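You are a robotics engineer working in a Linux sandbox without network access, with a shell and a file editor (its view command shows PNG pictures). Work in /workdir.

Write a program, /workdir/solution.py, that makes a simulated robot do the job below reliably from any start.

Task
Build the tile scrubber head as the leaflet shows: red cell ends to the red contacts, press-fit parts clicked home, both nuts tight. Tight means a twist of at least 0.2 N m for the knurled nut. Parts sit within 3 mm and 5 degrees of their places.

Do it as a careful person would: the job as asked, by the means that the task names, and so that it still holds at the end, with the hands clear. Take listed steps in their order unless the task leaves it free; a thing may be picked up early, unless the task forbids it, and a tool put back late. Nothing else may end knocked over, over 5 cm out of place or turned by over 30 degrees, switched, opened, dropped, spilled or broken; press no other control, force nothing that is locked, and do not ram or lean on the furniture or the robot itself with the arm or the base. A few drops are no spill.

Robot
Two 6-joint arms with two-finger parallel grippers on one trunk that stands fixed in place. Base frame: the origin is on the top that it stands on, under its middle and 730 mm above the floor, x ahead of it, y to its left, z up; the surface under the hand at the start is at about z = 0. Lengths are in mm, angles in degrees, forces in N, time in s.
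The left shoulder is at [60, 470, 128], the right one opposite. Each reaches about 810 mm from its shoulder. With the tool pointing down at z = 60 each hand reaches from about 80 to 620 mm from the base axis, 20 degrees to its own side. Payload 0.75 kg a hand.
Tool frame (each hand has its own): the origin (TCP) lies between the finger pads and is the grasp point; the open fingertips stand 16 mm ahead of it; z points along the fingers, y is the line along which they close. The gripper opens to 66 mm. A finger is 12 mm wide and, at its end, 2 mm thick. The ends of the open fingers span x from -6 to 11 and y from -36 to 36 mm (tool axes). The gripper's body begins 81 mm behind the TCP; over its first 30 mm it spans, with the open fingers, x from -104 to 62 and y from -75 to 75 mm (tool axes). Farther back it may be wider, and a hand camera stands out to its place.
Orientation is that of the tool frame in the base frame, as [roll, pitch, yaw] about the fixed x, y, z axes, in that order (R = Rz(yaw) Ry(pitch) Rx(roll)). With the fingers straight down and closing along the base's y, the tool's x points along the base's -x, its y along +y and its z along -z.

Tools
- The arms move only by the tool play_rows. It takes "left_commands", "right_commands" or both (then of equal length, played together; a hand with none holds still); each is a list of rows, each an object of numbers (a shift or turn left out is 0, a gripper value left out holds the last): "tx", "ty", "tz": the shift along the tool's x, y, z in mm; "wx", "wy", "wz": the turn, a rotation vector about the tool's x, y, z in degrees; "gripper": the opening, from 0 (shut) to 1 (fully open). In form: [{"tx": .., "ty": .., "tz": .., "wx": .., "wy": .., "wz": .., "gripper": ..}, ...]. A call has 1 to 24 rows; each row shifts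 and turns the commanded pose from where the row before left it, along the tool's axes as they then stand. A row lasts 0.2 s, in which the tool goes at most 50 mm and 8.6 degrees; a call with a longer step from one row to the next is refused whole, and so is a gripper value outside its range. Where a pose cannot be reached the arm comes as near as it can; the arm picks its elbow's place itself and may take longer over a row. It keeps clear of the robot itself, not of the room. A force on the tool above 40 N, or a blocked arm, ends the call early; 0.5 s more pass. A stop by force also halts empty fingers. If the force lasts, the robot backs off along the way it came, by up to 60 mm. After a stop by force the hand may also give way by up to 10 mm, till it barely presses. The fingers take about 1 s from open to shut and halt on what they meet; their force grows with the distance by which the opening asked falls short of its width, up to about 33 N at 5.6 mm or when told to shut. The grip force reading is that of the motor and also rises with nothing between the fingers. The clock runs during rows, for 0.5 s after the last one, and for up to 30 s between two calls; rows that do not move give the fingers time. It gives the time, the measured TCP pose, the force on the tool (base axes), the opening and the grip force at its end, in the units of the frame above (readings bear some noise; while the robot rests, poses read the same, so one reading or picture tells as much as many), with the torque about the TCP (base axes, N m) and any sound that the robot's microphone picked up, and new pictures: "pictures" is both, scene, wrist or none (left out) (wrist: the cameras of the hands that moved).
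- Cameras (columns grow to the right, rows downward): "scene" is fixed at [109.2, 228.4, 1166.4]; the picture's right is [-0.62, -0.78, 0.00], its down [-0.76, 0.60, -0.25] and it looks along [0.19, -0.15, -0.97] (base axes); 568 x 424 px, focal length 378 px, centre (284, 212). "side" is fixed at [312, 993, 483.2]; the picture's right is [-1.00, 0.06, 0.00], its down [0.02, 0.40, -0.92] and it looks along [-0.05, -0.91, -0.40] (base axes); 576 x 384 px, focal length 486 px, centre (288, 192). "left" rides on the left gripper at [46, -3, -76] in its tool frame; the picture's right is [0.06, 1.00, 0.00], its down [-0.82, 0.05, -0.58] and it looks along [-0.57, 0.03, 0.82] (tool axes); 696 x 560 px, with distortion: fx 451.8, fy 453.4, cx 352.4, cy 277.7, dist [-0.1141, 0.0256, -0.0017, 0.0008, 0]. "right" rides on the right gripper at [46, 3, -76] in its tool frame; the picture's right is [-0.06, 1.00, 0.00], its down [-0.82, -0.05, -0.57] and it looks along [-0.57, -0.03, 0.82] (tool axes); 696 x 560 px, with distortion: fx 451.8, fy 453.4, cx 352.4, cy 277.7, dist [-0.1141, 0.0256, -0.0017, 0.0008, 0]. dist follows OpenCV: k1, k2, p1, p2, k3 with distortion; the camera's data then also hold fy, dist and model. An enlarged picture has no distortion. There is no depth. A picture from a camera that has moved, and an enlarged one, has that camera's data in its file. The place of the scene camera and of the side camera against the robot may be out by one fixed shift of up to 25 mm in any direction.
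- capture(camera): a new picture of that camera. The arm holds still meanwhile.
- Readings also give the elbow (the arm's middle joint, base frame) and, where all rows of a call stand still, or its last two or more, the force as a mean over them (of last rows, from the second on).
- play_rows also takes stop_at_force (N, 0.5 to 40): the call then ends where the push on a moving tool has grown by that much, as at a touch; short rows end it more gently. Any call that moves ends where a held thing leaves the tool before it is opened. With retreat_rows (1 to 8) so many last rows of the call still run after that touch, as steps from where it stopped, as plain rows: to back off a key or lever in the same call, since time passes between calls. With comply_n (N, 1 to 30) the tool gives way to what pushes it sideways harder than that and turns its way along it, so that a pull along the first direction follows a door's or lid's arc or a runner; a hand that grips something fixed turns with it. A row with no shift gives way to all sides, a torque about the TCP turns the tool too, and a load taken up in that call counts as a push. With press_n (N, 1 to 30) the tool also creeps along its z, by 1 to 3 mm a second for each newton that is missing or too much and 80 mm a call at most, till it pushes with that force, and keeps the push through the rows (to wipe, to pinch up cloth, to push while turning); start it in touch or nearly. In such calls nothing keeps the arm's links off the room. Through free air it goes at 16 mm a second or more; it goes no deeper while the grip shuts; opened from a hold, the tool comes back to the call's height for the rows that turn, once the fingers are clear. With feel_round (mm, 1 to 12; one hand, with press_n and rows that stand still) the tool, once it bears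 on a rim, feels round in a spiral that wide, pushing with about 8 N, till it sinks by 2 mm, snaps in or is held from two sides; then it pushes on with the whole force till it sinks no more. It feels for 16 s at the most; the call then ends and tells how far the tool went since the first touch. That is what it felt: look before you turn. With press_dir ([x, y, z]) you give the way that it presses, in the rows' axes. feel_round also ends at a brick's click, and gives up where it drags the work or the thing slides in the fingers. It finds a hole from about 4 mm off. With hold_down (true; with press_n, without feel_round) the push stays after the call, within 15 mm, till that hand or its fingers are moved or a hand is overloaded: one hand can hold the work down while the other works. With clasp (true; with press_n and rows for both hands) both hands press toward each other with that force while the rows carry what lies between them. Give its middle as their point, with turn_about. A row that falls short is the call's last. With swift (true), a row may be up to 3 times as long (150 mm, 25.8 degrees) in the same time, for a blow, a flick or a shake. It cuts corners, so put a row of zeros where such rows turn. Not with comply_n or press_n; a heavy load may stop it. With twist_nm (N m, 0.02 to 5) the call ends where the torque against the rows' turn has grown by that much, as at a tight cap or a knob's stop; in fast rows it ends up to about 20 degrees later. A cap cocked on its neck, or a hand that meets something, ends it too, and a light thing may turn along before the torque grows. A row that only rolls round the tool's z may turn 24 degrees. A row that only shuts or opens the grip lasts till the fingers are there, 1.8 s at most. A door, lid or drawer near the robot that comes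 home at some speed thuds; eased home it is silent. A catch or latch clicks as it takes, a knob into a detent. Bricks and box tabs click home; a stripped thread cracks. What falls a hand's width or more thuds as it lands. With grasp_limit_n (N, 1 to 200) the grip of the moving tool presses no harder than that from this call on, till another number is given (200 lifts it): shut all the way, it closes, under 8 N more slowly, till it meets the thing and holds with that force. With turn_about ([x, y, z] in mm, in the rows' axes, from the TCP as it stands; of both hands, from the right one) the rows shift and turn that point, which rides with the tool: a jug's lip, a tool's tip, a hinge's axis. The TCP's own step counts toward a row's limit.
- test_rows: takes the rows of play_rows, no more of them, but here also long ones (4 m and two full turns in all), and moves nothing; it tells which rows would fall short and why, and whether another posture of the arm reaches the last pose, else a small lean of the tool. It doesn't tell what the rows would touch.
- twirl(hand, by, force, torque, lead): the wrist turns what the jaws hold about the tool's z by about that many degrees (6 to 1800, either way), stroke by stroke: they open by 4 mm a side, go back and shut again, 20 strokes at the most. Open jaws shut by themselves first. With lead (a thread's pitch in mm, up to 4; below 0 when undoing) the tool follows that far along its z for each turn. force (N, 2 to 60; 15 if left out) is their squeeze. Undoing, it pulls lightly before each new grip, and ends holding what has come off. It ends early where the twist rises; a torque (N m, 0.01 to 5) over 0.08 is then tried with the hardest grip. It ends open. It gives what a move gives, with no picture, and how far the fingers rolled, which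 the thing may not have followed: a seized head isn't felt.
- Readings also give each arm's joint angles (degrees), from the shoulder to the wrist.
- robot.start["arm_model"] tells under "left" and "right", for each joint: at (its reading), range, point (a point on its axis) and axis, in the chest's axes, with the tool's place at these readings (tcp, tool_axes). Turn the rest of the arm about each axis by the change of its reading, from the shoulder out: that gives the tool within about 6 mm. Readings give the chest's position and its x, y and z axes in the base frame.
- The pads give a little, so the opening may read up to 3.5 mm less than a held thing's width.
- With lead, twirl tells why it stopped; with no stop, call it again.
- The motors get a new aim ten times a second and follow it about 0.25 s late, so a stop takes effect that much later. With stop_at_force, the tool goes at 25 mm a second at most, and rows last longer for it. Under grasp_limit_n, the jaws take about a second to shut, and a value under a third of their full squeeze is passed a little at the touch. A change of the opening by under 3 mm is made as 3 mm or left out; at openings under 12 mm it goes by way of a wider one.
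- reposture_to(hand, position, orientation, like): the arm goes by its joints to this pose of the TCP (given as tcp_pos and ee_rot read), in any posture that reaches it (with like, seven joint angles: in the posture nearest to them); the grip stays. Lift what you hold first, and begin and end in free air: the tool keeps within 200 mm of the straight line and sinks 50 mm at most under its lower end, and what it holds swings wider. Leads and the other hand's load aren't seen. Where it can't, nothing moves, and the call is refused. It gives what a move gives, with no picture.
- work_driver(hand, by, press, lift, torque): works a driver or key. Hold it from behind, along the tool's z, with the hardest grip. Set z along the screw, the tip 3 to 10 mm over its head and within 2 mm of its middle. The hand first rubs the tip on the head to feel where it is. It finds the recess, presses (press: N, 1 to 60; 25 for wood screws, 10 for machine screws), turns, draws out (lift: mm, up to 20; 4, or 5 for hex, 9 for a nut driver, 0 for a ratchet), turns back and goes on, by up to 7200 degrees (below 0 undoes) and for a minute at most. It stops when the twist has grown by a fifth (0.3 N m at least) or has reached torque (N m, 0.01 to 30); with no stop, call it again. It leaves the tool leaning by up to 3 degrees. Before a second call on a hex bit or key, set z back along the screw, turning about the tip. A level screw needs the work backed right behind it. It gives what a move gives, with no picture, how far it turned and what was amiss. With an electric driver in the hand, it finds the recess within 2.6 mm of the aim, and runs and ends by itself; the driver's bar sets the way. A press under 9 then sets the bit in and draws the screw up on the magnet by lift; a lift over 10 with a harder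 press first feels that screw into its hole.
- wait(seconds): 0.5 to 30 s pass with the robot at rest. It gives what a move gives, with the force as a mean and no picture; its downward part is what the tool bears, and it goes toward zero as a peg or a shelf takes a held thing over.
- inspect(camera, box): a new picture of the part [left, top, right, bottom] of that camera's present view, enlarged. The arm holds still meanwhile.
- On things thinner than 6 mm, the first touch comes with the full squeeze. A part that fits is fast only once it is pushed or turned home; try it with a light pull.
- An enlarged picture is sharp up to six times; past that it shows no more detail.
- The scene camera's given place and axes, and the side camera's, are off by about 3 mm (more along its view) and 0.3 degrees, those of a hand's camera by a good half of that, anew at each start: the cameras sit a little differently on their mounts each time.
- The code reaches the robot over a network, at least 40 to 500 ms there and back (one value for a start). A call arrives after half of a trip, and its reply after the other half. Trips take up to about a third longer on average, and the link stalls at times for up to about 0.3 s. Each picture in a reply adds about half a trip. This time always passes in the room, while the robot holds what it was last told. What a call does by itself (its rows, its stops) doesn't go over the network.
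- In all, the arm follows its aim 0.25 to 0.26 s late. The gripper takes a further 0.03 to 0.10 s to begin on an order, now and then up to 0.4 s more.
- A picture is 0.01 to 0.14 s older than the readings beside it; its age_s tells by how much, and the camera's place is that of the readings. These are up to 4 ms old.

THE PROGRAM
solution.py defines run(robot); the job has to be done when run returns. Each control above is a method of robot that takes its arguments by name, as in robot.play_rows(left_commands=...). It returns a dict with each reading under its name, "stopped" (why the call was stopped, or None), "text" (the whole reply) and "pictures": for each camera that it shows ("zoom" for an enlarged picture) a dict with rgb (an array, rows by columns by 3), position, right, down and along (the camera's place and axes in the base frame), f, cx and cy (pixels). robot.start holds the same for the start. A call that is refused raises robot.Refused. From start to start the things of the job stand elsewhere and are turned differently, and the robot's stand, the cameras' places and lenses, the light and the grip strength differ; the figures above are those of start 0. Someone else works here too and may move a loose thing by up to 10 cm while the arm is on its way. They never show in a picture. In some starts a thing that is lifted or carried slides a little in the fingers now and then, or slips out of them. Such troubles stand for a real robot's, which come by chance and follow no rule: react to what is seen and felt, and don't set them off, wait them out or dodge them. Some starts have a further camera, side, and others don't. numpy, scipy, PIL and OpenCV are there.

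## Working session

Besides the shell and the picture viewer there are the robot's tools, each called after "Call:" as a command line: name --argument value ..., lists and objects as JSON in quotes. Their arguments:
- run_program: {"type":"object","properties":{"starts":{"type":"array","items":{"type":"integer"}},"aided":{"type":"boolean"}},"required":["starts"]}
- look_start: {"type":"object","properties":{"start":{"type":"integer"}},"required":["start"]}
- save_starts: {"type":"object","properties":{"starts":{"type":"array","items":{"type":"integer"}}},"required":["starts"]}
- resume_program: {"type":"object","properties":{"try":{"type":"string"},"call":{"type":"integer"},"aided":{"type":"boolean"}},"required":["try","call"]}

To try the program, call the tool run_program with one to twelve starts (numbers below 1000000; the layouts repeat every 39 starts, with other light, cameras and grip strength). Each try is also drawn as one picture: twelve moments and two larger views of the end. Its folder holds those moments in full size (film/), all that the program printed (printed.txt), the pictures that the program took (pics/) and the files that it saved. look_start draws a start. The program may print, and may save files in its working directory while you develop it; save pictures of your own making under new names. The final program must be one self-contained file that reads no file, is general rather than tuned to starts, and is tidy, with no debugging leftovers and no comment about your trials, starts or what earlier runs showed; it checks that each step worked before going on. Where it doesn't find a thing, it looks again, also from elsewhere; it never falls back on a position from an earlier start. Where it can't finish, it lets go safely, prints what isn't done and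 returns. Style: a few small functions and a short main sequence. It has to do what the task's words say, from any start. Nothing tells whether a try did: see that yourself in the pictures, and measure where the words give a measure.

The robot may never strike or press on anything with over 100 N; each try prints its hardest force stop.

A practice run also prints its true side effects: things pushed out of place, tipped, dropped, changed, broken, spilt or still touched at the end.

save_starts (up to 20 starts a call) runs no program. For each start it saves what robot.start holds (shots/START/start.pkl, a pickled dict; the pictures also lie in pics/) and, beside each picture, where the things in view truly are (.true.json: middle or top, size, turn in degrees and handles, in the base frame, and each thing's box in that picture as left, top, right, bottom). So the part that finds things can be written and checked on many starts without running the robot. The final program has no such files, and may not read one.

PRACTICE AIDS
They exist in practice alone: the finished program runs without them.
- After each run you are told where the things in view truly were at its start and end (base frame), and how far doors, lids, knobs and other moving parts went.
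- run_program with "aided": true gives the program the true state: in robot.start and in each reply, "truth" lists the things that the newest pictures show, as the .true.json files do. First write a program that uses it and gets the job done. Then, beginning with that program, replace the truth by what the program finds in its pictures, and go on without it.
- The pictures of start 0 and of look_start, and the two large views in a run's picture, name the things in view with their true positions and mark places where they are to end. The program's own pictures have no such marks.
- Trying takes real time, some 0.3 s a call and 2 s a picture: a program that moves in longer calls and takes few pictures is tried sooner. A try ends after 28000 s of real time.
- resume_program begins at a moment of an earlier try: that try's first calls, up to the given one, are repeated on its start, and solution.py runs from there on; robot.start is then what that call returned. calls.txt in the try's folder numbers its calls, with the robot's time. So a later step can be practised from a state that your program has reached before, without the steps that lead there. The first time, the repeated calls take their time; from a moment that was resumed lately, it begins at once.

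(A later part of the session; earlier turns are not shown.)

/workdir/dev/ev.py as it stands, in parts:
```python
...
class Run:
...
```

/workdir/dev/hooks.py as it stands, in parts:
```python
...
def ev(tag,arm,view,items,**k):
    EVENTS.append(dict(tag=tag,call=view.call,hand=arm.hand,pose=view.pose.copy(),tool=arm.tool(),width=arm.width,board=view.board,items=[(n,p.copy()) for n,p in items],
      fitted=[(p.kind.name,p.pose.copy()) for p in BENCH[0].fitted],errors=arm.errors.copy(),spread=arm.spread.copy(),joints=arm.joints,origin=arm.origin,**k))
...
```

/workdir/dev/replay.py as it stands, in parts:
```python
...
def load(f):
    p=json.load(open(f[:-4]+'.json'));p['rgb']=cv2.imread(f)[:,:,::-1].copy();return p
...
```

View /workdir/runs/020_start78/film.png

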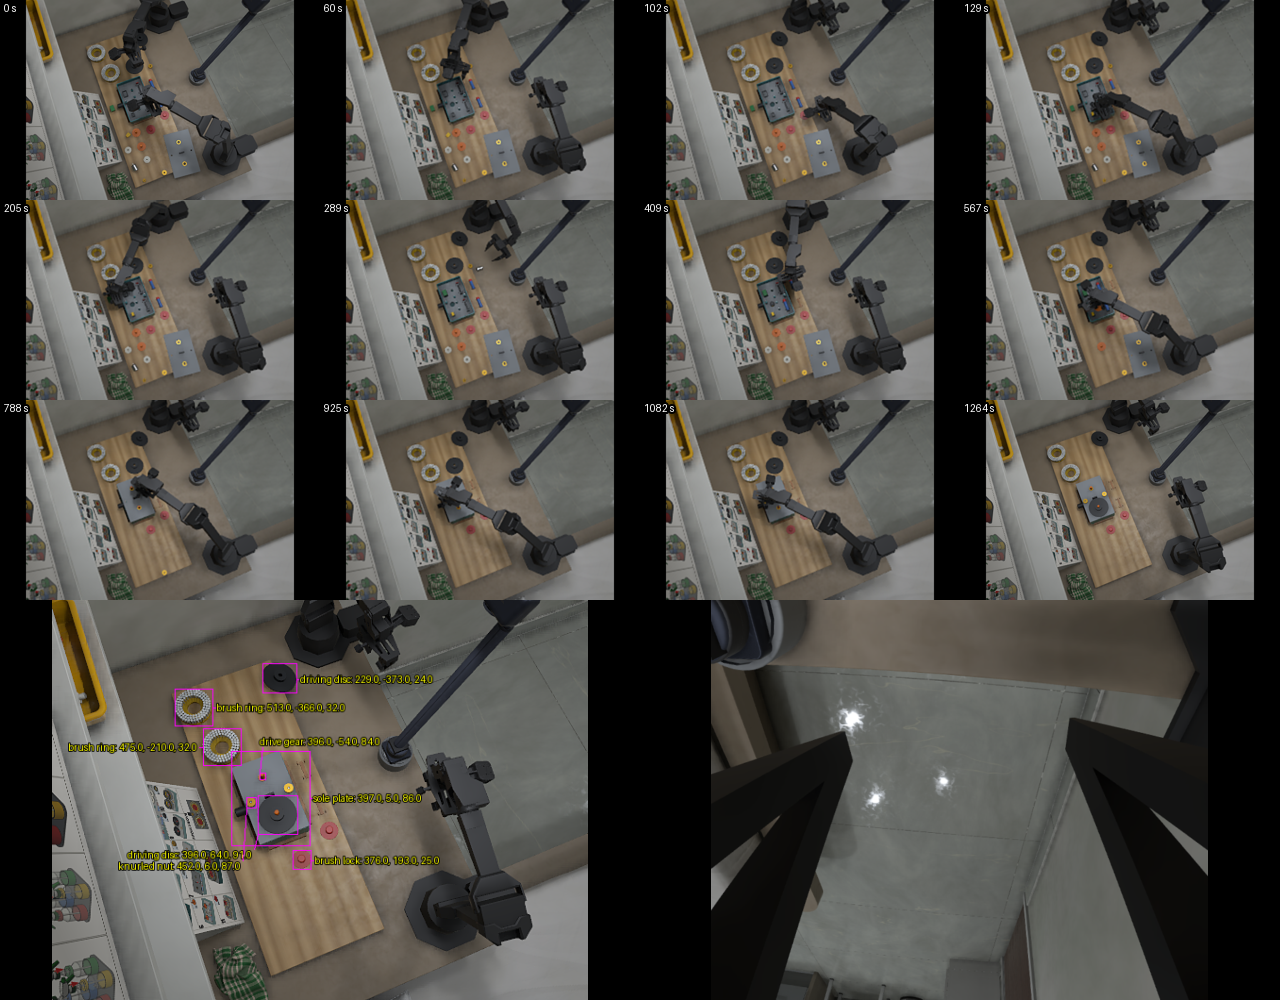

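```bash
cd /workdir; awk '/ PART 14 /{f=1} f' runs/020_start78/trace.txt | cut -c1-210 | head -70
```

```text
 493 1140.8 PART 14 driving disc cpu 196
 494 1146.3 STOPPED stopped in row 20 (right hand): the arm was blocked (upper arm on something outside); the 
 494 1146.3 SETBACK in approach stopped in row 20 (right hand): the arm was blocked (upper arm on something outside); the 
 495 1149.0 STOPPED stopped in row 9 (right hand): the arm was blocked (upper arm on something outside); the c
 495 1149.0 SETBACK in let_go stopped in row 9 (right hand): the arm was blocked (upper arm on something outside); the c
 496 1152.2 STOPPED stopped in row 12 (right hand): the arm was blocked (upper arm on something outside); the 
 496 1152.2 SETBACK in let_go stopped in row 12 (right hand): the arm was blocked (upper arm on something outside); the 
 497 1155.2 STOPPED stopped in row 12 (right hand): the arm was blocked (upper arm on something outside); the 
 497 1155.2 SETBACK in let_go stopped in row 12 (right hand): the arm was blocked (upper arm on something outside); the 
 498 1158.2   let go 74 w65.9
 499 1159.8 STOPPED stopped in row 5 (right hand): the arm was blocked (upper arm on something outside); the c
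 499 1159.8 SETBACK in recover stopped in row 5 (right hand): the arm was blocked (upper arm on something outside); the c
 500 1162.8   let go 74 w65.9
 514 1171.3 survey origin [405.5   2.4  17. ] missing [] inside [] scene moved [ 3.  -0.2  0.   0.   0.  -0. ]
 514 1171.3 PART 14 driving disc cpu 199
 515 1178.3 STOPPED stopped in row 14 (right hand): the arm was blocked; the commanded pose is now the measure
 515 1178.3 SETBACK in approach stopped in row 14 (right hand): the arm was blocked; the commanded pose is now the measure
 516 1181.0 STOPPED stopped in row 11 (right hand): the arm was blocked (upper arm on something outside); the 
 516 1181.0 SETBACK in let_go stopped in row 11 (right hand): the arm was blocked (upper arm on something outside); the 
 517 1184.2   let go 74 w65.9
 531 1190.7 survey origin [405.5   2.4  17. ] missing [] inside [] scene moved [ 0. -0.  0.  0.  0.  0.]
 531 1190.7 PART 14 driving disc cpu 202
 532 1197.9 STOPPED stopped in row 14 (right hand): the arm was blocked; the commanded pose is now the measure
 532 1197.9 SETBACK in approach stopped in row 14 (right hand): the arm was blocked; the commanded pose is now the measure
 533 1200.5 STOPPED stopped in row 11 (right hand): the arm was blocked (upper arm on something outside); the 
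 533 1200.5 SETBACK in let_go stopped in row 11 (right hand): the arm was blocked (upper arm on something outside); the 
 534 1203.8   let go 74 w65.9
 548 1210.3 survey origin [405.5   2.4  17. ] missing [] inside [] scene moved [ 0.  0.  0.  0.  0. -0.]
 548 1210.3 PART 14 driving disc cpu 204
 549 1217.6 STOPPED stopped in row 15 (right hand): the arm was blocked; the commanded pose is now the measure
 549 1217.6 SETBACK in approach stopped in row 15 (right hand): the arm was blocked; the commanded pose is now the measure
 550 1220.1 STOPPED stopped in row 10 (right hand): the arm was blocked (upper arm on something outside); the 
 550 1220.1 SETBACK in let_go stopped in row 10 (right hand): the arm was blocked (upper arm on something outside); the 
 551 1223.3   let go 74 w65.9
 565 1230.1 survey origin [405.5   2.4  17. ] missing [] inside [] scene moved [-0. -0.  0.  0.  0.  0.]
 565 1230.1 PART 14 driving disc cpu 207
 566 1236.8 STOPPED stopped in row 14 (right hand): the arm was blocked (upper arm on something outside); the 
 566 1236.8 SETBACK in approach stopped in row 14 (right hand): the arm was blocked (upper arm on something outside); the 
 567 1239.3 STOPPED stopped in row 10 (right hand): the arm was blocked (upper arm on something outside); the 
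 567 1239.3 SETBACK in let_go stopped in row 10 (right hand): the arm was blocked (upper arm on something outside); the 
 568 1242.6   let go 74 w65.9
 582 1249.2 survey origin [405.5   2.4  17. ] missing [] inside [] scene moved [ 0.  0.  0.  0.  0. -0.]
 582 1249.2 PART 14 driving disc cpu 210
 583 1256.7 STOPPED stopped in row 15 (right hand): the arm was blocked (upper arm on something outside); the 
 583 1256.7 SETBACK in approach stopped in row 15 (right hand): the arm was blocked (upper arm on something outside); the 
 584 1259.2 STOPPED stopped in row 10 (right hand): the arm was blocked (upper arm on something outside); the 
 584 1259.2 SETBACK in let_go stopped in row 10 (right hand): the arm was blocked (upper arm on something outside); the 
 584 1259.2 GAVE UP
 587 1264.2 END cpu 211 wall 6595 [[[-0.06, -1.81, -0.73, -0.24, -0.18, 0.07], [0.5, -0.06, 0.01, 0.22, 0.29, 0.48]], [[-0.13, -2.24, -0.81, -0.15, -0.14, -0.09], [0.23, -0.32, 0.1, 0.15, 0.14, 0.31]]]
```

```bash
cd /workdir; cat src/a_geom.py | sed -n 55,122p
```

```text
def shifted(pose, shift):
    return frame(pose[:3, 3] + shift, pose[:3, :3])


def nudged(pose, step):
    """The pose after a shift and a turn about its own origin, both along the outer axes."""
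    return frame(pose[:3, 3] + step[:3], turn(step[3:]) @ pose[:3, :3])


def gap(pose, goal):
    """The step that `nudged` needs to bring pose to goal."""
    return np.r_[goal[:3, 3] - pose[:3, 3], turn_of(goal[:3, :3] @ pose[:3, :3].T)]


def norm(vector):
    return np.sqrt(np.einsum("...i,...i", vector, vector))


def unit(vector):
    return vector / np.maximum(norm(vector), 1e-9)[..., None]


def tilt_of(pose):
    return math.degrees(math.acos(np.clip(pose[2, 2], -1, 1)))


def shoulder(hand):
    return np.array([60.0, -470.0 * SIDE[hand], 128.0])


def forward(hand, joints):
    """Tool pose, and a point and the direction of each joint's axis."""
    side, rotation, point = SIDE[hand], np.eye(3), shoulder(hand)
    spin, bend = np.array([0.0, 0.0, side]), np.array([0.0, 1.0, 0.0])
    links = [(spin, (0, 0, 0)), (bend, (ELBOW_OFFSET, 0, UPPER_ARM)), (bend, (0, 0, FOREARM)),
             (spin, (0, 0, 0)), (bend, (0, 0, 0)), (spin, (0, 0, WRIST_TO_TCP))]
    points, axes = [], []
    for angle, (axis, link) in zip(joints, links):
        points.append(point)
        axes.append(rotation @ axis)
        rotation = rotation @ turn(axis * angle)
        point = point + rotation @ link
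    return frame(point, rotation), np.array(points), np.array(axes)


def jacobian(hand, joints, point):
    """Shift (mm) and turn (degrees) of a point that rides with the tool, for one degree of each joint."""
    _, points, axes = forward(hand, joints)
    return np.vstack([np.radians(np.cross(axes, point - points)).T, axes.T])


def inverse(hand, poses):
    """Joint angles for tool poses, with the elbow up and the wrist bent down; out of reach, the arm is nearly stretched."""
    side = SIDE[hand]
    x, y, z = np.moveaxis(poses[..., :3, 3] - WRIST_TO_TCP * poses[..., :3, 2] - shoulder(hand), -1, 0)
    upper, crank = math.hypot(UPPER_ARM, ELBOW_OFFSET), math.atan2(ELBOW_OFFSET, UPPER_ARM)
    cosine = (x * x + y * y + z * z - upper ** 2 - FOREARM ** 2) / (2 * upper * FOREARM)
    bend, heading = np.arccos(np.clip(cosine, -0.99, 0.99)), np.arctan2(y, x)
    lean = np.arctan2(np.hypot(x, y), z) - np.arctan2(FOREARM * np.sin(bend), upper + FOREARM * np.cos(bend)) - crank
    pitch = lean + bend + crank
    across = np.stack([-np.sin(heading), np.cos(heading), 0 * heading], -1)
    along = np.stack([np.cos(heading) * np.sin(pitch), np.sin(heading) * np.sin(pitch), np.cos(pitch)], -1)
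    wrist = np.stack([np.cross(across, along), across, along], -2) @ poses[..., :3, :3]
    return np.degrees(np.stack([
        side * heading, lean, bend + crank, side * np.arctan2(wrist[..., 1, 2], wrist[..., 0, 2]),
        np.arccos(np.clip(wrist[..., 2, 2], -1, 1)), side * np.arctan2(wrist[..., 2, 1], -wrist[..., 2, 0])], -1))
```

```bash
cd /workdir; cat > tmp/t40.py <<'EOF'
__name__='x'
exec(open('/workdir/dev/ev.py').read())
R=Run('020:78')
for c in list(range(492,502))+[515,516,517,532,533,583,584]:
    n,k,r=R.calls[c-1]
    print(c,n,np.round(r.get('right_joint angles'),1),r.get('right_elbow'),r.get('right_tcp_pos'),(r.get('stopped') or '')[:70])
print()
# least joint 2 of all runs without a stop, and the elbow
import glob,pickle
rows=[]
for d in sorted(glob.glob('runs/0[12][0789]_start*')):
    try: L=pickle.load(open(d+'/log.pkl','rb'))
    except Exception: continue
    o=L['events'][0]['origin'] if L['events'] else None
    for h in ('right','left'):
        Q=np.array([r[h+'_joint angles']+r[h+'_elbow'] for n,k,r in L['calls'] if h+'_elbow' in r and not r.get('stopped')])
        i=np.abs(Q[:,8]).argmax()
        if abs(Q[i,8])>540: print(d,h,np.round(o),Q[i].round())
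EOF
python3 tmp/t40.py | cut -c1-200 | head -80; sed -n 1,12p src/a_geom.py
```

```text
492 play_rows [ 52.5  44.5   0.   49.3  14.8  67.5 134.8] [214.2, -268.9, 299.9] [397.6, 48.1, 97.9] 
493 play_rows [ 52.6  44.6   0.   45.6  13.8  71.7 136.9] [214.2, -268.9, 299.9] [397.9, 45.6, 114.0] 
494 play_rows [ 43.7 -22.1   0.  133.6 -12.9  65.9  25.8] [18.0, -510.0, 428.0] [255.7, -338.7, 123.1] stopped in row 20 (right hand): the arm was blocked (upper arm on some
495 play_rows [ 43.8 -22.1   0.  128.8 -12.3  71.4  25.2] [18.0, -510.0, 428.0] [259.3, -334.9, 146.4] stopped in row 9 (right hand): the arm was blocked (upper arm on somet
496 play_rows [ 43.9 -22.1   0.  120.2 -10.8  81.7  24.2] [18.0, -510.0, 428.0] [259.3, -330.1, 190.1] stopped in row 12 (right hand): the arm was blocked (upper arm on some
497 play_rows [ 44.  -22.2   0.  112.  -10.6  90.2  23.5] [18.0, -510.0, 428.0] [259.8, -328.5, 233.1] stopped in row 12 (right hand): the arm was blocked (upper arm on some
498 play_rows [ 43.9 -22.2   0.  102.8 -10.6  98.5  22.3] [18.0, -510.0, 428.0] [258.6, -329.4, 280.8] 
499 play_rows [ 44.3 -22.2   0.  103.1 -10.2  98.   18.5] [19.0, -510.9, 427.9] [257.1, -326.0, 278.9] stopped in row 5 (right hand): the arm was blocked (upper arm on somet
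500 play_rows [ 44.4 -20.9   0.   91.9 -10.6 106.8  17.5] [23.0, -506.0, 430.0] [255.3, -327.9, 330.6] 
501 play_rows [ 99.2 -17.6   0.  105.6  -0.4  91.5 -89.8] [65.0, -504.1, 432.1] [18.5, -205.6, 242.9] 
515 play_rows [ 72.8 -19.7   0.  119.8  -4.5  82.7 -41. ] [47.0, -513.0, 430.9] [146.1, -245.1, 179.2] stopped in row 14 (right hand): the arm was blocked; the commanded pos
516 play_rows [ 73.3 -19.8   0.  112.4  -4.5  90.1 -41.4] [47.0, -514.0, 430.1] [145.1, -239.6, 218.0] stopped in row 11 (right hand): the arm was blocked (upper arm on some
517 play_rows [ 73.7 -19.8   0.  103.6  -4.5  98.4 -40.9] [47.0, -514.0, 430.1] [143.7, -239.4, 263.8] 
532 play_rows [ 72.  -19.7   0.  120.2  -4.5  82.2 -40. ] [46.1, -513.0, 431.1] [148.9, -246.1, 177.0] stopped in row 14 (right hand): the arm was blocked; the commanded pos
533 play_rows [ 72.3 -19.7   0.  112.9  -4.1  89.3 -40.3] [46.1, -513.0, 431.1] [148.0, -240.3, 214.9] stopped in row 11 (right hand): the arm was blocked (upper arm on some
583 play_rows [ 69.2 -19.7   0.  122.1  -4.7  80.5 -33.4] [44.2, -512.0, 431.0] [159.8, -253.3, 167.1] stopped in row 15 (right hand): the arm was blocked (upper arm on some
584 play_rows [ 69.4 -19.7   0.  116.6  -4.7  86.6 -33.4] [44.2, -512.0, 431.0] [160.0, -250.6, 195.7] stopped in row 10 (right hand): the arm was blocked (upper arm on some

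"""Builds the tile scrubber head with two soft arms, guided by model fits in the camera pictures."""
import collections
import functools
import itertools
import math
import re

import cv2
import numpy as np
from scipy.optimize import linear_sum_assignment
from scipy.spatial import ConvexHull, cKDTree
from scipy.spatial.transform import Rotation
  File "/workdir/tmp/t40.py", line 14, in <module>
    o=L['events'][0]['origin'] if L['events'] else None
                                  ~^^^^^^^^^^
KeyError: 'events'
```

```bash
cd /workdir; cat > tmp/t40.py <<'EOF'
import glob,pickle,numpy as np
np.set_printoptions(precision=1,suppress=True,linewidth=200)
for d in sorted(glob.glob('runs/01[6-9]_start*')+glob.glob('runs/020_start*')):
    try: L=pickle.load(open(d+'/log.pkl','rb'))
    except Exception: continue
    if not L.get('events'): continue
    e=L['events'][-1];o=e['origin']
    er=[e for e in L['events'] if e['hand']=='right'][-1]['errors']
    Q=np.array([list(r['right_joint angles'])+list(r['right_elbow']) for n,k,r in L['calls'] if 'right_elbow' in r])
    i=Q[:,8].argmin()
    nb=sum('upper arm' in (r.get('stopped') or '') for n,k,r in L['calls'])
    print(d[5:],'origin',o[:2]-er[6:8],'err',er[:3],'min',Q[i,[0,1,3,8]],'blocked',nb)
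EOF
python3 tmp/t40.py | cut -c1-200 | head -80; sed -n 13,24p src/a_geom.py
```

```text
016_start1 origin [394.9 -43.3] err [ 0.2 -0.   0. ] min [  98.5  -18.2  106.7 -507.2] blocked 0
016_start10 origin [389.8 -41.1] err [-1.1 -0.4 -0. ] min [  99.1  -18.4  106.6 -508.1] blocked 0
016_start13 origin [340.9 -44.4] err [ 0.6  0.7 -0.5] min [  99.8  -18.5  105.9 -507.9] blocked 0
016_start14 origin [387.1   8.1] err [-0.3 -0.4  0.7] min [  99.1  -18.2  106.4 -507. ] blocked 0
016_start15 origin [389.8   8.1] err [-0.2  0.5 -1. ] min [ 100.3  -18.3  105.7 -506.9] blocked 0
016_start16 origin [390.4   8.6] err [ 0.3 -0.1  0.4] min [  99.3  -18.2  106.5 -507.1] blocked 0
016_start17 origin [398.   10.4] err [-0.5 -0.2 -0.1] min [  99.9  -18.   106.  -506.1] blocked 0
016_start18 origin [393.9   6.8] err [ 1.   0.4 -0.4] min [ 100.5  -18.4  106.2 -506.9] blocked 0
016_start3 origin [400.5   5.2] err [ 0.4  0.2 -0.4] min [  98.8  -18.4  106.9 -508. ] blocked 0
016_start5 origin [385.9   9. ] err [-1.  -0.5  0.1] min [  99.1  -18.4  106.6 -508. ] blocked 0
016_start7 origin [389.1 -43.6] err [ 0.1  0.  -0.1] min [ 100.2  -18.6  106.8 -509. ] blocked 0
016_start8 origin [389.2   5. ] err [1.3 0.  0.5] min [  34.1  -27.6  139.6 -518.1] blocked 0
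017_start1 origin [395.2 -40. ] err [ 0.5  0.5 -0.5] min [  99.3  -18.   106.6 -506.1] blocked 0
017_start15 origin [387.6   4.8] err [ 0.  -0.5  0. ] min [  99.   -17.8  106.3 -505.1] blocked 0
017_start18 origin [394.1   4.3] err [ 1.3  0.3 -0.2] min [  99.4  -18.   106.7 -506. ] blocked 0
017_start3 origin [398.  10.] err [ 1.   0.3 -0.2] min [  99.4  -18.   105.7 -506. ] blocked 0
017_start5 origin [384.8  10. ] err [-0.6 -0.5  0.2] min [  99.2  -18.4  106.9 -508.1] blocked 0
017_start7 origin [386.8 -43.9] err [ 0.2 -0.2  0.4] min [  99.2  -17.6  105.9 -504.2] blocked 0
018_start20 origin [392.1   9.6] err [-0.7 -0.4  0. ] min [  98.9  -18.   106.2 -506.1] blocked 0
018_start21 origin [394.8  12.1] err [-0.5  0.5 -0.3] min [ 100.3  -18.   106.3 -504.9] blocked 0
018_start22 origin [384.7  11.5] err [-0.4 -0.6  0.2] min [  99.2  -18.2  106.4 -507.1] blocked 0
018_start23 origin [385.3   6.2] err [1.3 0.  0.5] min [  99.2  -18.   106.1 -506.2] blocked 0
018_start24 origin [394.7  -2.3] err [ 1.3  0.1 -0.2] min [  99.3  -18.2  106.7 -507.1] blocked 0
018_start25 origin [346.9   0.7] err [1.6 0.  0.2] min [  99.2  -18.   106.5 -506. ] blocked 0
018_start26 origin [391.6   0.9] err [ 1.1  0.2 -0. ] min [  98.7  -18.6  107.3 -508.9] blocked 0
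018_start27 origin [396.1   1.4] err [1.6 0.4 0.8] min [  99.1  -18.4  106.4 -508. ] blocked 0
018_start28 origin [344.4 -38.3] err [-0.7  0.  -0.8] min [  99.   -17.8  106.  -505. ] blocked 0
018_start29 origin [390.5   4. ] err [ 0.7  0.4 -0.5] min [  99.1  -18.   106.2 -506.2] blocked 0
018_start30 origin [397.    4.3] err [ 0.7  0.4 -0.2] min [ 100.5  -18.   106.1 -506.1] blocked 0
018_start31 origin [382.1   6.5] err [ 0.  0. -0.] min [  99.6  -18.   106.4 -506.1] blocked 0
019_start32 origin [391.  11.] err [ 0.5  0.6 -0.5] min [  39.7  -25.2  138.4 -516.9] blocked 0
019_start33 origin [343.8 -45. ] err [0.8 0.  0.5] min [  99.1  -18.4  106.4 -507.9] blocked 0
019_start34 origin [386.4 -40.6] err [ 0.3  0.1 -0.6] min [  98.8  -18.5  106.8 -508.9] blocked 0
019_start35 origin [374.7   9.7] err [-0.5  0.7 -0.3] min [  99.8  -18.3  106.3 -506.9] blocked 0
019_start36 origin [393.9  13.4] err [-0.2  0.3 -0.6] min [  99.   -18.4  107.  -508. ] blocked 0
019_start37 origin [394.2   8.1] err [ 0.4  0.2 -0.5] min [  99.   -17.7  106.2 -504.1] blocked 0
019_start38 origin [342.1 -43. ] err [-0.3  0.   0.1] min [  99.1  -18.2  106.7 -507.2] blocked 0
019_start39 origin [403.5  12.3] err [-1.1  0.3 -0.8] min [  37.   -24.2  137.9 -512.2] blocked 0
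019_start41 origin [389.    8.5] err [ 0.4  0.1 -0.1] min [  98.9  -17.8  106.8 -504.9] blocked 0
019_start43 origin [399.2   8.7] err [-0.1  0.4 -0.7] min [  98.8  -18.   106.4 -506.1] blocked 0
019_start60 origin [398.7  13.4] err [-1.   0.6 -0.4] min [  99.   -18.4  106.4 -507.9] blocked 0
019_start67 origin [343.6 -39.9] err [-0.8 -0.3 -0.1] min [  99.4  -18.   106.1 -506.2] blocked 0
020_start40 origin [392.8 -42.1] err [ 0.6 -0.2  0.3] min [  99.1  -18.   106.6 -506.2] blocked 0
020_start42 origin [400.4   5.3] err [0.4 0.1 0. ] min [ 100.3  -17.9  106.1 -505.1] blocked 0
020_start44 origin [388.1   7.1] err [-1.1 -0.5 -0.3] min [  99.   -18.2  106.6 -507. ] blocked 0
020_start45 origin [390.5  10.7] err [-0.5 -0.1  0.1] min [  99.2  -18.   106.5 -506.1] blocked 0
020_start46 origin [388.6 -45.5] err [-0.1 -0.3 -0. ] min [  98.5  -18.2  106.4 -507.1] blocked 0
020_start47 origin [389.3   3.5] err [ 1.1 -0.2  0.4] min [  32.8  -27.6  139.2 -517. ] blocked 0
020_start48 origin [395.4   8.8] err [-0.4 -0.   0.1] min [  98.9  -18.   106.5 -506.1] blocked 0
020_start49 origin [388.6 -37.8] err [-0.7 -0.2 -0.2] min [  99.5  -18.6  106.2 -509.1] blocked 0
020_start50 origin [392.5  10.4] err [ 0.1 -0.  -0.4] min [  99.   -18.   106.3 -506. ] blocked 0
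020_start76 origin [399.6   4.8] err [-0.4 -0.2 -0.1] min [ 100.   -18.4  106.5 -506.8] blocked 0
020_start78 origin [404.   10.4] err [-1.3 -0.2  0. ] min [  73.3  -19.8  112.4 -514. ] blocked 12
020_start80 origin [391.8   8. ] err [ 0.2  0.3 -0.3] min [  98.7  -18.2  106.5 -507. ] blocked 0

# ---------------------------------------------------------------- poses and arm kinematics

UP = np.array([0.0, 0.0, 1.0])
SIDE = {"left": -1, "right": 1}
UPPER_ARM, ELBOW_OFFSET, FOREARM, WRIST_TO_TCP = 300.0, 60.0, 300.0, 200.0


def turn(vector):
    """Rotation matrix of a rotation vector in degrees."""
    return cv2.Rodrigues(np.radians(np.asarray(vector, float)))[0]
```

```bash
cd /workdir; awk '/ PART 2 /{f=1} f' runs/020_start42/trace.txt | cut -c1-200 | head -90
```

```text
  69  177.0 PART 2 motor cpu 38
  73  191.7   sight motor True T m1.35 s0.52 tilt 90 [150.7 329.1  13.8] moved [ 1.4 -4.2 -0.2] turned 0 arm [ 0.8  0.4  1.8 -0.  -0.2  0. ]
  73  191.7  grip left w28 tooltilt 45 q [   7.   22.  112.   74.   26. -100.]
  74  196.6   sight motor True  m1.38 s0.53 tilt 90 [148.7 329.7  14.1] moved [-2.   0.6  0.3] turned -0 arm [-0.2  0.1 -0.8  0.   0.1 -0. ]
  75  197.7   fingers 38 -> 37.8 tip [158.4 323.3  30.1]
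  77  199.9   fingers 0 -> 26.4 tip [157.8 324.2  10.5]
  78  202.1   let go None w26.4
  78  202.1   hold s0.55 e68 slid [-0.2 -0.   0.3 -0.1 -0.3 -0.1] at [166.2 316.2  31.2] ax [-42.6  38.4] F [-0.5  0.3 -8.5] w26.4
  78  202.1   flipped e30 
  78  202.1  place STAGE tilt 0 tooltilt 45 q [ 76.  43.  75. -11. 107. -14.]
  79  204.7 STOPPED stopped in row 6 (left hand): the held thing left the tool; the commanded pose is now the 
  79  204.7 SETBACK in set_down the part slipped out of the fingers
  80  207.9   let go 8 w8.0
  95  216.1 survey origin [392.7   7.   17. ] missing ['motor'] inside [] scene moved [-0.5 -0.1 -0.  -0.  -0.  -0.1]
  95  216.1 PART 2 motor cpu 62
  97  239.0 overlook [145.6 330.2   0. ] 280 left
  98  244.0 overlook [0. 0. 0.] 280 left
  99  251.0 overlook [-100.  520.    0.] 280 left
 100  256.1 overlook [ 80. 500.   0.] 280 left
 101  261.0 overlook [ 90. 260.   0.] 280 left
 102  266.0 overlook [-150.  260.    0.] 280 left
 103  272.1 overlook [-200.    0.    0.] 280 left
 106  290.7   register True s0.64 e44 [ 2.8 -0.4  0.4 -0.1 -0.5 -0.4]
 106  290.7   sight motor False T m0.64 s0.43 tilt 90 [-61.9  90.9  72.7] moved [0. 0. 0.] turned 0 arm [ 2.8 -0.4  0.4 -0.1 -0.5 -0.4]
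 106  290.7 SETBACK in approach the part is not where it was seen
 107  303.2   let go 74 w65.7
 122  311.7 survey origin [392.7   7.   17. ] missing ['motor'] inside [] scene moved [ 0.  0. -0. -0. -0.  0.]
 122  311.7 PART 2 motor cpu 114
 124  337.7 overlook [26.9 18.  27.2] 190 left
 124  337.7   register True s0.66 e983 [ 0.7  0.3  0.3 -0.1  0.2  0. ]
 124  337.7   UNSEEN s0.16 e-18 [-0.1  0.2 18.3 -2.4  1.5  0. ]
 137  345.5 survey origin [392.7   7.   17. ] missing ['motor'] inside [] scene moved [ 0. -0. -0. -0. -0. -0.]
 138  367.9 overlook [-58.   38.3   0. ] 280 left
 139  372.7 overlook [0. 0. 0.] 280 left
 140  380.7 overlook [-100.  520.    0.] 280 left
 141  385.8 overlook [ 80. 500.   0.] 280 left
 142  390.4 overlook [ 90. 260.   0.] 280 left
 143  394.9 overlook [-150.  260.    0.] 280 left
 144  400.8 overlook [-200.    0.    0.] 280 left
 146  413.9   register True s0.72 e1038 [-0.  -0.9  0.4 -0.2 -0.1  0.1]
 146  413.9   sight motor False T m0.72 s0.29 tilt 79 [-45.1 -63.4  53.4] moved [0. 0. 0.] turned 0 arm [-0.  -0.9  0.4 -0.2 -0.1  0.1]
 146  413.9 SETBACK in approach the part is not where it was seen
 147  426.5   let go 74 w65.5
 164  441.1 survey origin [392.7   7.   17. ] missing ['motor'] inside [] scene moved [ 0. -0. -0. -0. -0. -0.]
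 164  441.1 PART 2 motor cpu 179
 166  463.3 overlook [26.9 18.  27.2] 190 left
 166  463.3   register True s0.66 e1000 [-0.5 -0.1  0.3 -0.1  0.2 -0.1]
 166  463.3   UNSEEN s0.15 e-18 [-0.1  0.3 18.5 -0.8 -0.6  0. ]
 179  470.5 survey origin [392.7   7.   17. ] missing ['motor'] inside [] scene moved [ 0. -0. -0. -0. -0. -0.]
 181  491.4 overlook [-39.2 -38.5   0. ] 280 right
 182  496.3 overlook [0. 0. 0.] 280 right
 186  513.9 overlook [-100.  520.    0.] 280 left
 187  518.8 overlook [ 80. 500.   0.] 280 left
 188  523.3 overlook [ 90. 260.   0.] 280 left
 189  528.2 overlook [-150.  260.    0.] 280 left
 190  534.1 overlook [-200.    0.    0.] 280 left
 191  539.3 overlook [120. -20.   0.] 280 left
 194  554.7 overlook [-150. -260.    0.] 280 right
 195  559.7 overlook [  90. -260.    0.] 280 right
 196  564.6 overlook [  80. -480.    0.] 280 right
 197  569.1 overlook [-100. -500.    0.] 280 right
 197  569.1 SETBACK in find the part is nowhere to be seen
 198  575.1   let go 74 w65.7
 214  585.1 survey origin [392.7   7.   17. ] missing ['motor'] inside [] scene moved [ 0.  0. -0. -0. -0.  0.]
 214  585.1 PART 2 motor cpu 244
 216  609.0 overlook [26.9 18.  27.2] 190 left
 216  609.0   register True s0.66 e992 [-0.7 -0.2  0.3 -0.1  0.2 -0. ]
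 216  609.0   UNSEEN s0.16 e-14 [-0.2  0.2 18.5 -2.4  1.6  0. ]
 229  616.6 survey origin [392.7   7.   17. ] missing ['motor'] inside [] scene moved [-0.  0. -0. -0. -0. -0.]
 231  642.0 overlook [-137.7 -496.8    0. ] 280 right
 232  648.8 overlook [0. 0. 0.] 280 right
 236  666.6 overlook [-100.  520.    0.] 280 left
 237  672.0 overlook [ 80. 500.   0.] 280 left
 238  677.9 overlook [ 90. 260.   0.] 280 left
 239  683.2 overlook [-150.  260.    0.] 280 left
 240  689.7 overlook [-200.    0.    0.] 280 left
 241  695.2 overlook [120. -20.   0.] 280 left
 244  711.0 overlook [-150. -260.    0.] 280 right
 245  716.0 overlook [  90. -260.    0.] 280 right
 246  719.8 overlook [  80. -480.    0.] 280 right
 247  723.5 overlook [-100. -500.    0.] 280 right
 247  723.5 SETBACK in find the part is nowhere to be seen
 248  729.1   let go 74 w65.7
 264  739.2 survey origin [392.7   7.   17. ] missing ['motor'] inside [] scene moved [ 0. -0. -0. -0. -0. -0.]
 264  739.2 PART 2 motor cpu 315
 266  762.8 overlook [26.9 18.  27.2] 190 left
 266  762.8   register True s0.66 e981 [-0.5 -0.   0.2 -0.   0.1 -0. ]
 266  762.8   UNSEEN s0.15 e-16 [-0.2  0.4 18.6 -0.5 -0.  -0. ]
 279  770.7 survey origin [392.7   7.   17. ] missing ['motor'] inside [] scene moved [-0.  0. -0. -0. -0. -0.]
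 281  795.7 overlook [-139.  -496.5    0. ] 280 right
```

View /workdir/runs/020_start42/film.png

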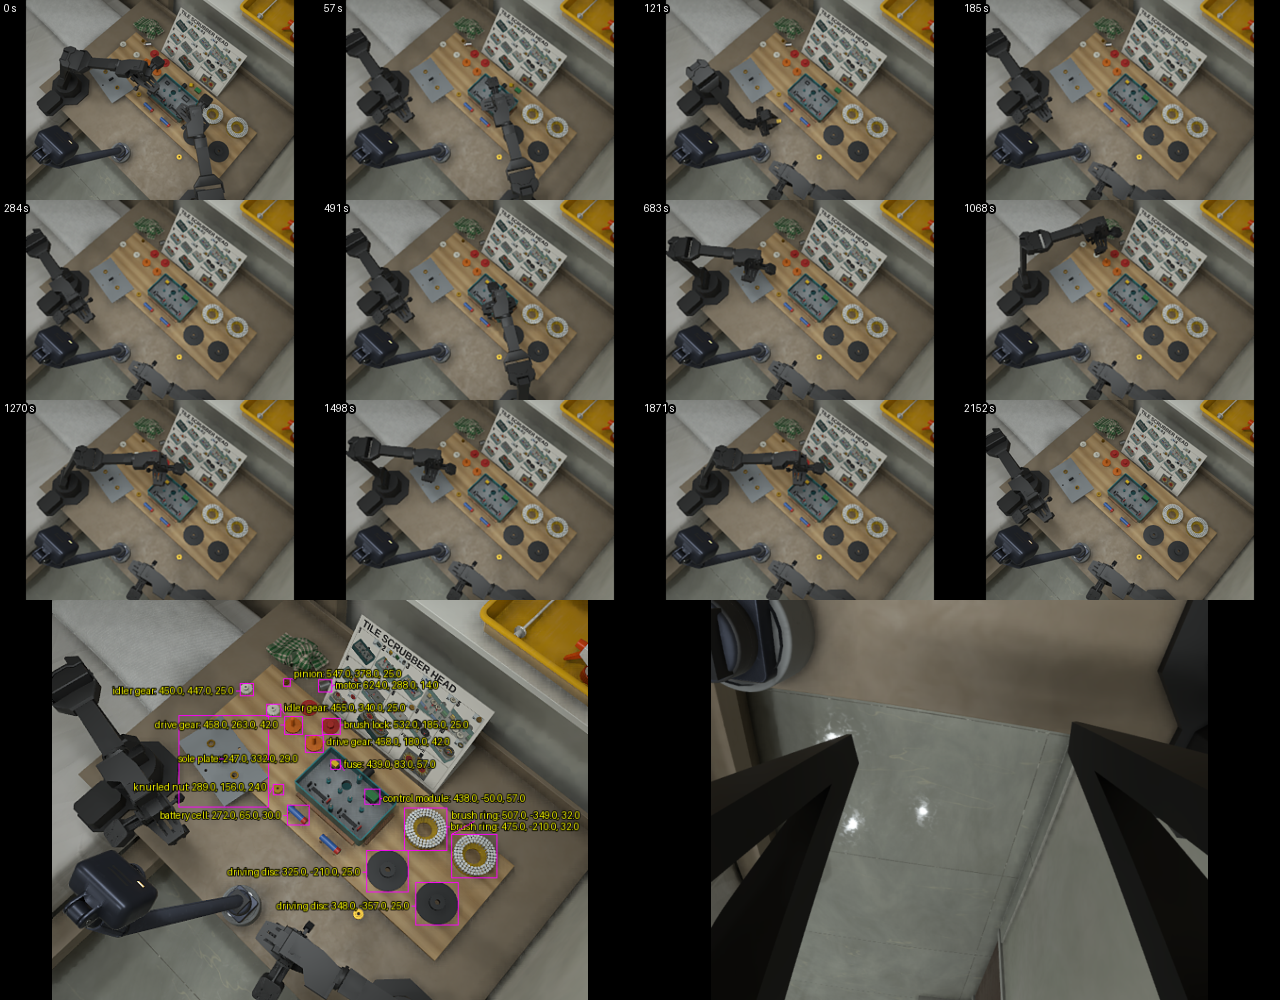

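```bash
cd /workdir; awk '/ PART 2 /{f=1} f' runs/020_start49/trace.txt | cut -c1-200 | head -60; ls runs/020_start42/film runs/020_start42/*.png | head -30
```

```text
  74  214.7 PART 2 motor cpu 34
  77  233.4   sight motor True T m1.53 s0.62 tilt 90 [109.1 359.2  13.7] moved [-2.6 -7.5 -0.3] turned 0 arm [ 0.8  0.3  1.5 -0.  -0.1  0. ]
  77  233.4  grip left w28 tooltilt 45 q [  5.  15. 124.  81.  28.  69.]
  78  236.6   sight motor True  m1.32 s0.54 tilt 90 [109.2 359.9  13.8] moved [0.1 0.7 0. ] turned -0 arm [ 0.1  0.5  0.8  0.1 -0.1  0.1]
  79  238.0   fingers 38 -> 37.8 tip [108.3 361.   28. ]
  81  240.8   fingers 0 -> 26.7 tip [108.5 361.9   8.9]
  82  243.2   let go None w26.7
  82  243.2   hold s0.56 e56 slid [-0.2  0.6  0.8 -0.6 -0.9  0.6] at [123.5 343.4  33.3] ax [-36.3  44.3] F [ 1.3  0.  -8.3] w26.7
  82  243.2   flipped e24 
  82  243.2  place STAGE tilt 0 tooltilt 44 q [  63.   46.   65.   24.  104. -144.]
  85  256.1   hold s0.66 e86 slid [ 0.4 -0.4  1.8  0.6 -0.8 -0.6] at [-210.3  107.3   -4.8] ax [-0.2 -1.3] F [-5.7 12.4  1.7] w26.4
  87  262.0   let go 40 w40.5
  90  274.1   sight motor True T m1.46 s0.69 tilt 0 [-208.5  105.4    5.3] moved [ 3.5  0.4 -0.2] turned 0 arm [0.2 0.5 3.5 0.3 0.  0. ]
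  90  274.1  grip right w28 tooltilt 7 q [75. 50. 49.  2. 84. 57.]
  91  277.4   sight motor True  m1.25 s0.58 tilt 0 [-208.3  104.8    5.5] moved [ 0.2 -0.6  0.1] turned -0 arm [-0.1  0.1  0.4  0.   0.  -0. ]
  92  278.8   fingers 38 -> 37.8 tip [-209.3  104.    26.4]
  94  282.7   stroke from [0.6 0.5 3.6] to [0.1 2.5 3.7] [ 0.6 -0.1  0.2]
  95  284.7   stroke from [0.1 2.5 3.7] to [0.6 1.5 3. ] [ 0.3 -0.1 -0. ]
  96  286.7   stroke from [0.6 1.5 3. ] to [0.9 1.4 1.2] [0.1 0.  0. ]
  97  288.1   fingers 0 -> 26.4 tip [-208.1  105.8    6.8]
  98  290.7   let go None w26.4
  98  290.7   hold s0.47 e43 slid [ 1.1 -0.2 -1.7  0.2 -0.2  0. ] at [-209.5  106.2    4.3] ax [-0.2  0.5] F [-0.8 -3.  -8.9] w26.4
  98  290.7   flipped e12 
  98  290.7  place SEAT tooltilt 8 q [  55.   45.   52.  -10.   77. -126.]
  99  293.9 STOPPED stopped in row 7 (right hand): the held thing left the tool; the commanded pose is now the
  99  293.9 HEARD thud
  99  293.9 SETBACK in line_up the part slipped out of the fingers
 100  297.5   let go 8 w8.1
 117  309.4 survey origin [395.9 -46.3  17. ] missing ['motor', 'knurled nut'] inside [] scene moved [-0.5 -0.2  0.  -0.  -0.  -0.1]
 117  309.4 PART 2 motor cpu 62
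 119  341.2 overlook [26.9 18.  27.2] 190 right
 119  341.2   register True s0.63 e895 [-0.1 -0.6 -1.4  0.1  0.   0.2]
 119  341.2   UNSEEN s0.16 e-15 [-0.  -0.  18.1  1.3 -0.4 -0. ]
 133  349.1 survey origin [395.9 -46.3  17. ] missing ['motor', 'knurled nut'] inside [] scene moved [-0. -0.  0. -0. -0. -0.]
 134  377.9 overlook [-170.6  103.9    0. ] 280 left
 135  383.3 overlook [0. 0. 0.] 280 left
 136  391.2 overlook [-100.  520.    0.] 280 left
 137  401.8   sight motor False T m0.84 s0.25 tilt 110 [-236.8  534.4   -0.5] moved [0. 0. 0.] turned 0 arm [0. 0. 0. 0. 0. 0.]
 137  401.8 SETBACK in approach the part is not where it was seen
 138  409.2   let go 74 w66.0
 155  420.3 survey origin [395.9 -46.3  17. ] missing ['motor', 'knurled nut'] inside [] scene moved [ 0. -0.  0. -0. -0. -0.]
 155  420.3 PART 2 motor cpu 119
 157  450.5 overlook [26.9 18.  27.2] 190 right
 157  450.5   register True s0.64 e922 [ 0.2  0.8 -1.   0.1 -0.   0.1]
 157  450.5   UNSEEN s0.16 e-18 [-0.1 -0.3 18.4 -0.2 -1.2  0. ]
 171  458.3 survey origin [395.9 -46.3  17. ] missing ['motor', 'knurled nut'] inside [] scene moved [ 0. -0.  0. -0. -0.  0.]
 173  486.6 overlook [-200.7  544.8    0. ] 280 left
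 174  493.5 overlook [0. 0. 0.] 280 left
 175  501.1 overlook [-100.  520.    0.] 280 left
 176  506.3 overlook [ 80. 500.   0.] 280 left
 177  510.9 overlook [ 90. 260.   0.] 280 left
 178  515.0 overlook [-150.  260.    0.] 280 left
 179  521.0 overlook [-200.    0.    0.] 280 left
 182  538.9   register True s0.74 e33 [ 0.6  0.4 -0.1  0.  -0.1  0. ]
 182  538.9   sight motor False T m0.34 s0.28 tilt 90 [-60.1  92.5  72.7] moved [0. 0. 0.] turned 0 arm [ 0.6  0.4 -0.1  0.  -0.1  0. ]
 182  538.9 SETBACK in approach the part is not where it was seen
 183  547.7   let go 74 w65.7
 199  556.0 survey origin [395.9 -46.3  17. ] missing ['motor', 'knurled nut'] inside [] scene moved [ 0. -0.  0. -0. -0. -0.]
 199  556.0 PART 2 motor cpu 178
 201  583.9 overlook [26.9 18.  27.2] 190 right
runs/020_start42/film.png
runs/020_start42/scene_122.png
runs/020_start42/scene_137.png
runs/020_start42/scene_14.png
runs/020_start42/scene_164.png
runs/020_start42/scene_179.png
runs/020_start42/scene_214.png
runs/020_start42/scene_229.png
runs/020_start42/scene_264.png
runs/020_start42/scene_279.png
runs/020_start42/scene_314.png
runs/020_start42/scene_329.png
runs/020_start42/scene_352.png
runs/020_start42/scene_367.png
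runs/020_start42/scene_391.png
runs/020_start42/scene_406.png
runs/020_start42/scene_438.png
runs/020_start42/scene_453.png
runs/020_start42/scene_488.png
runs/020_start42/scene_503.png
runs/020_start42/scene_538.png
runs/020_start42/scene_553.png
runs/020_start42/scene_583.png
runs/020_start42/scene_598.png
runs/020_start42/scene_629.png
runs/020_start42/scene_644.png
runs/020_start42/scene_679.png
runs/020_start42/scene_694.png
runs/020_start42/scene_95.png
```

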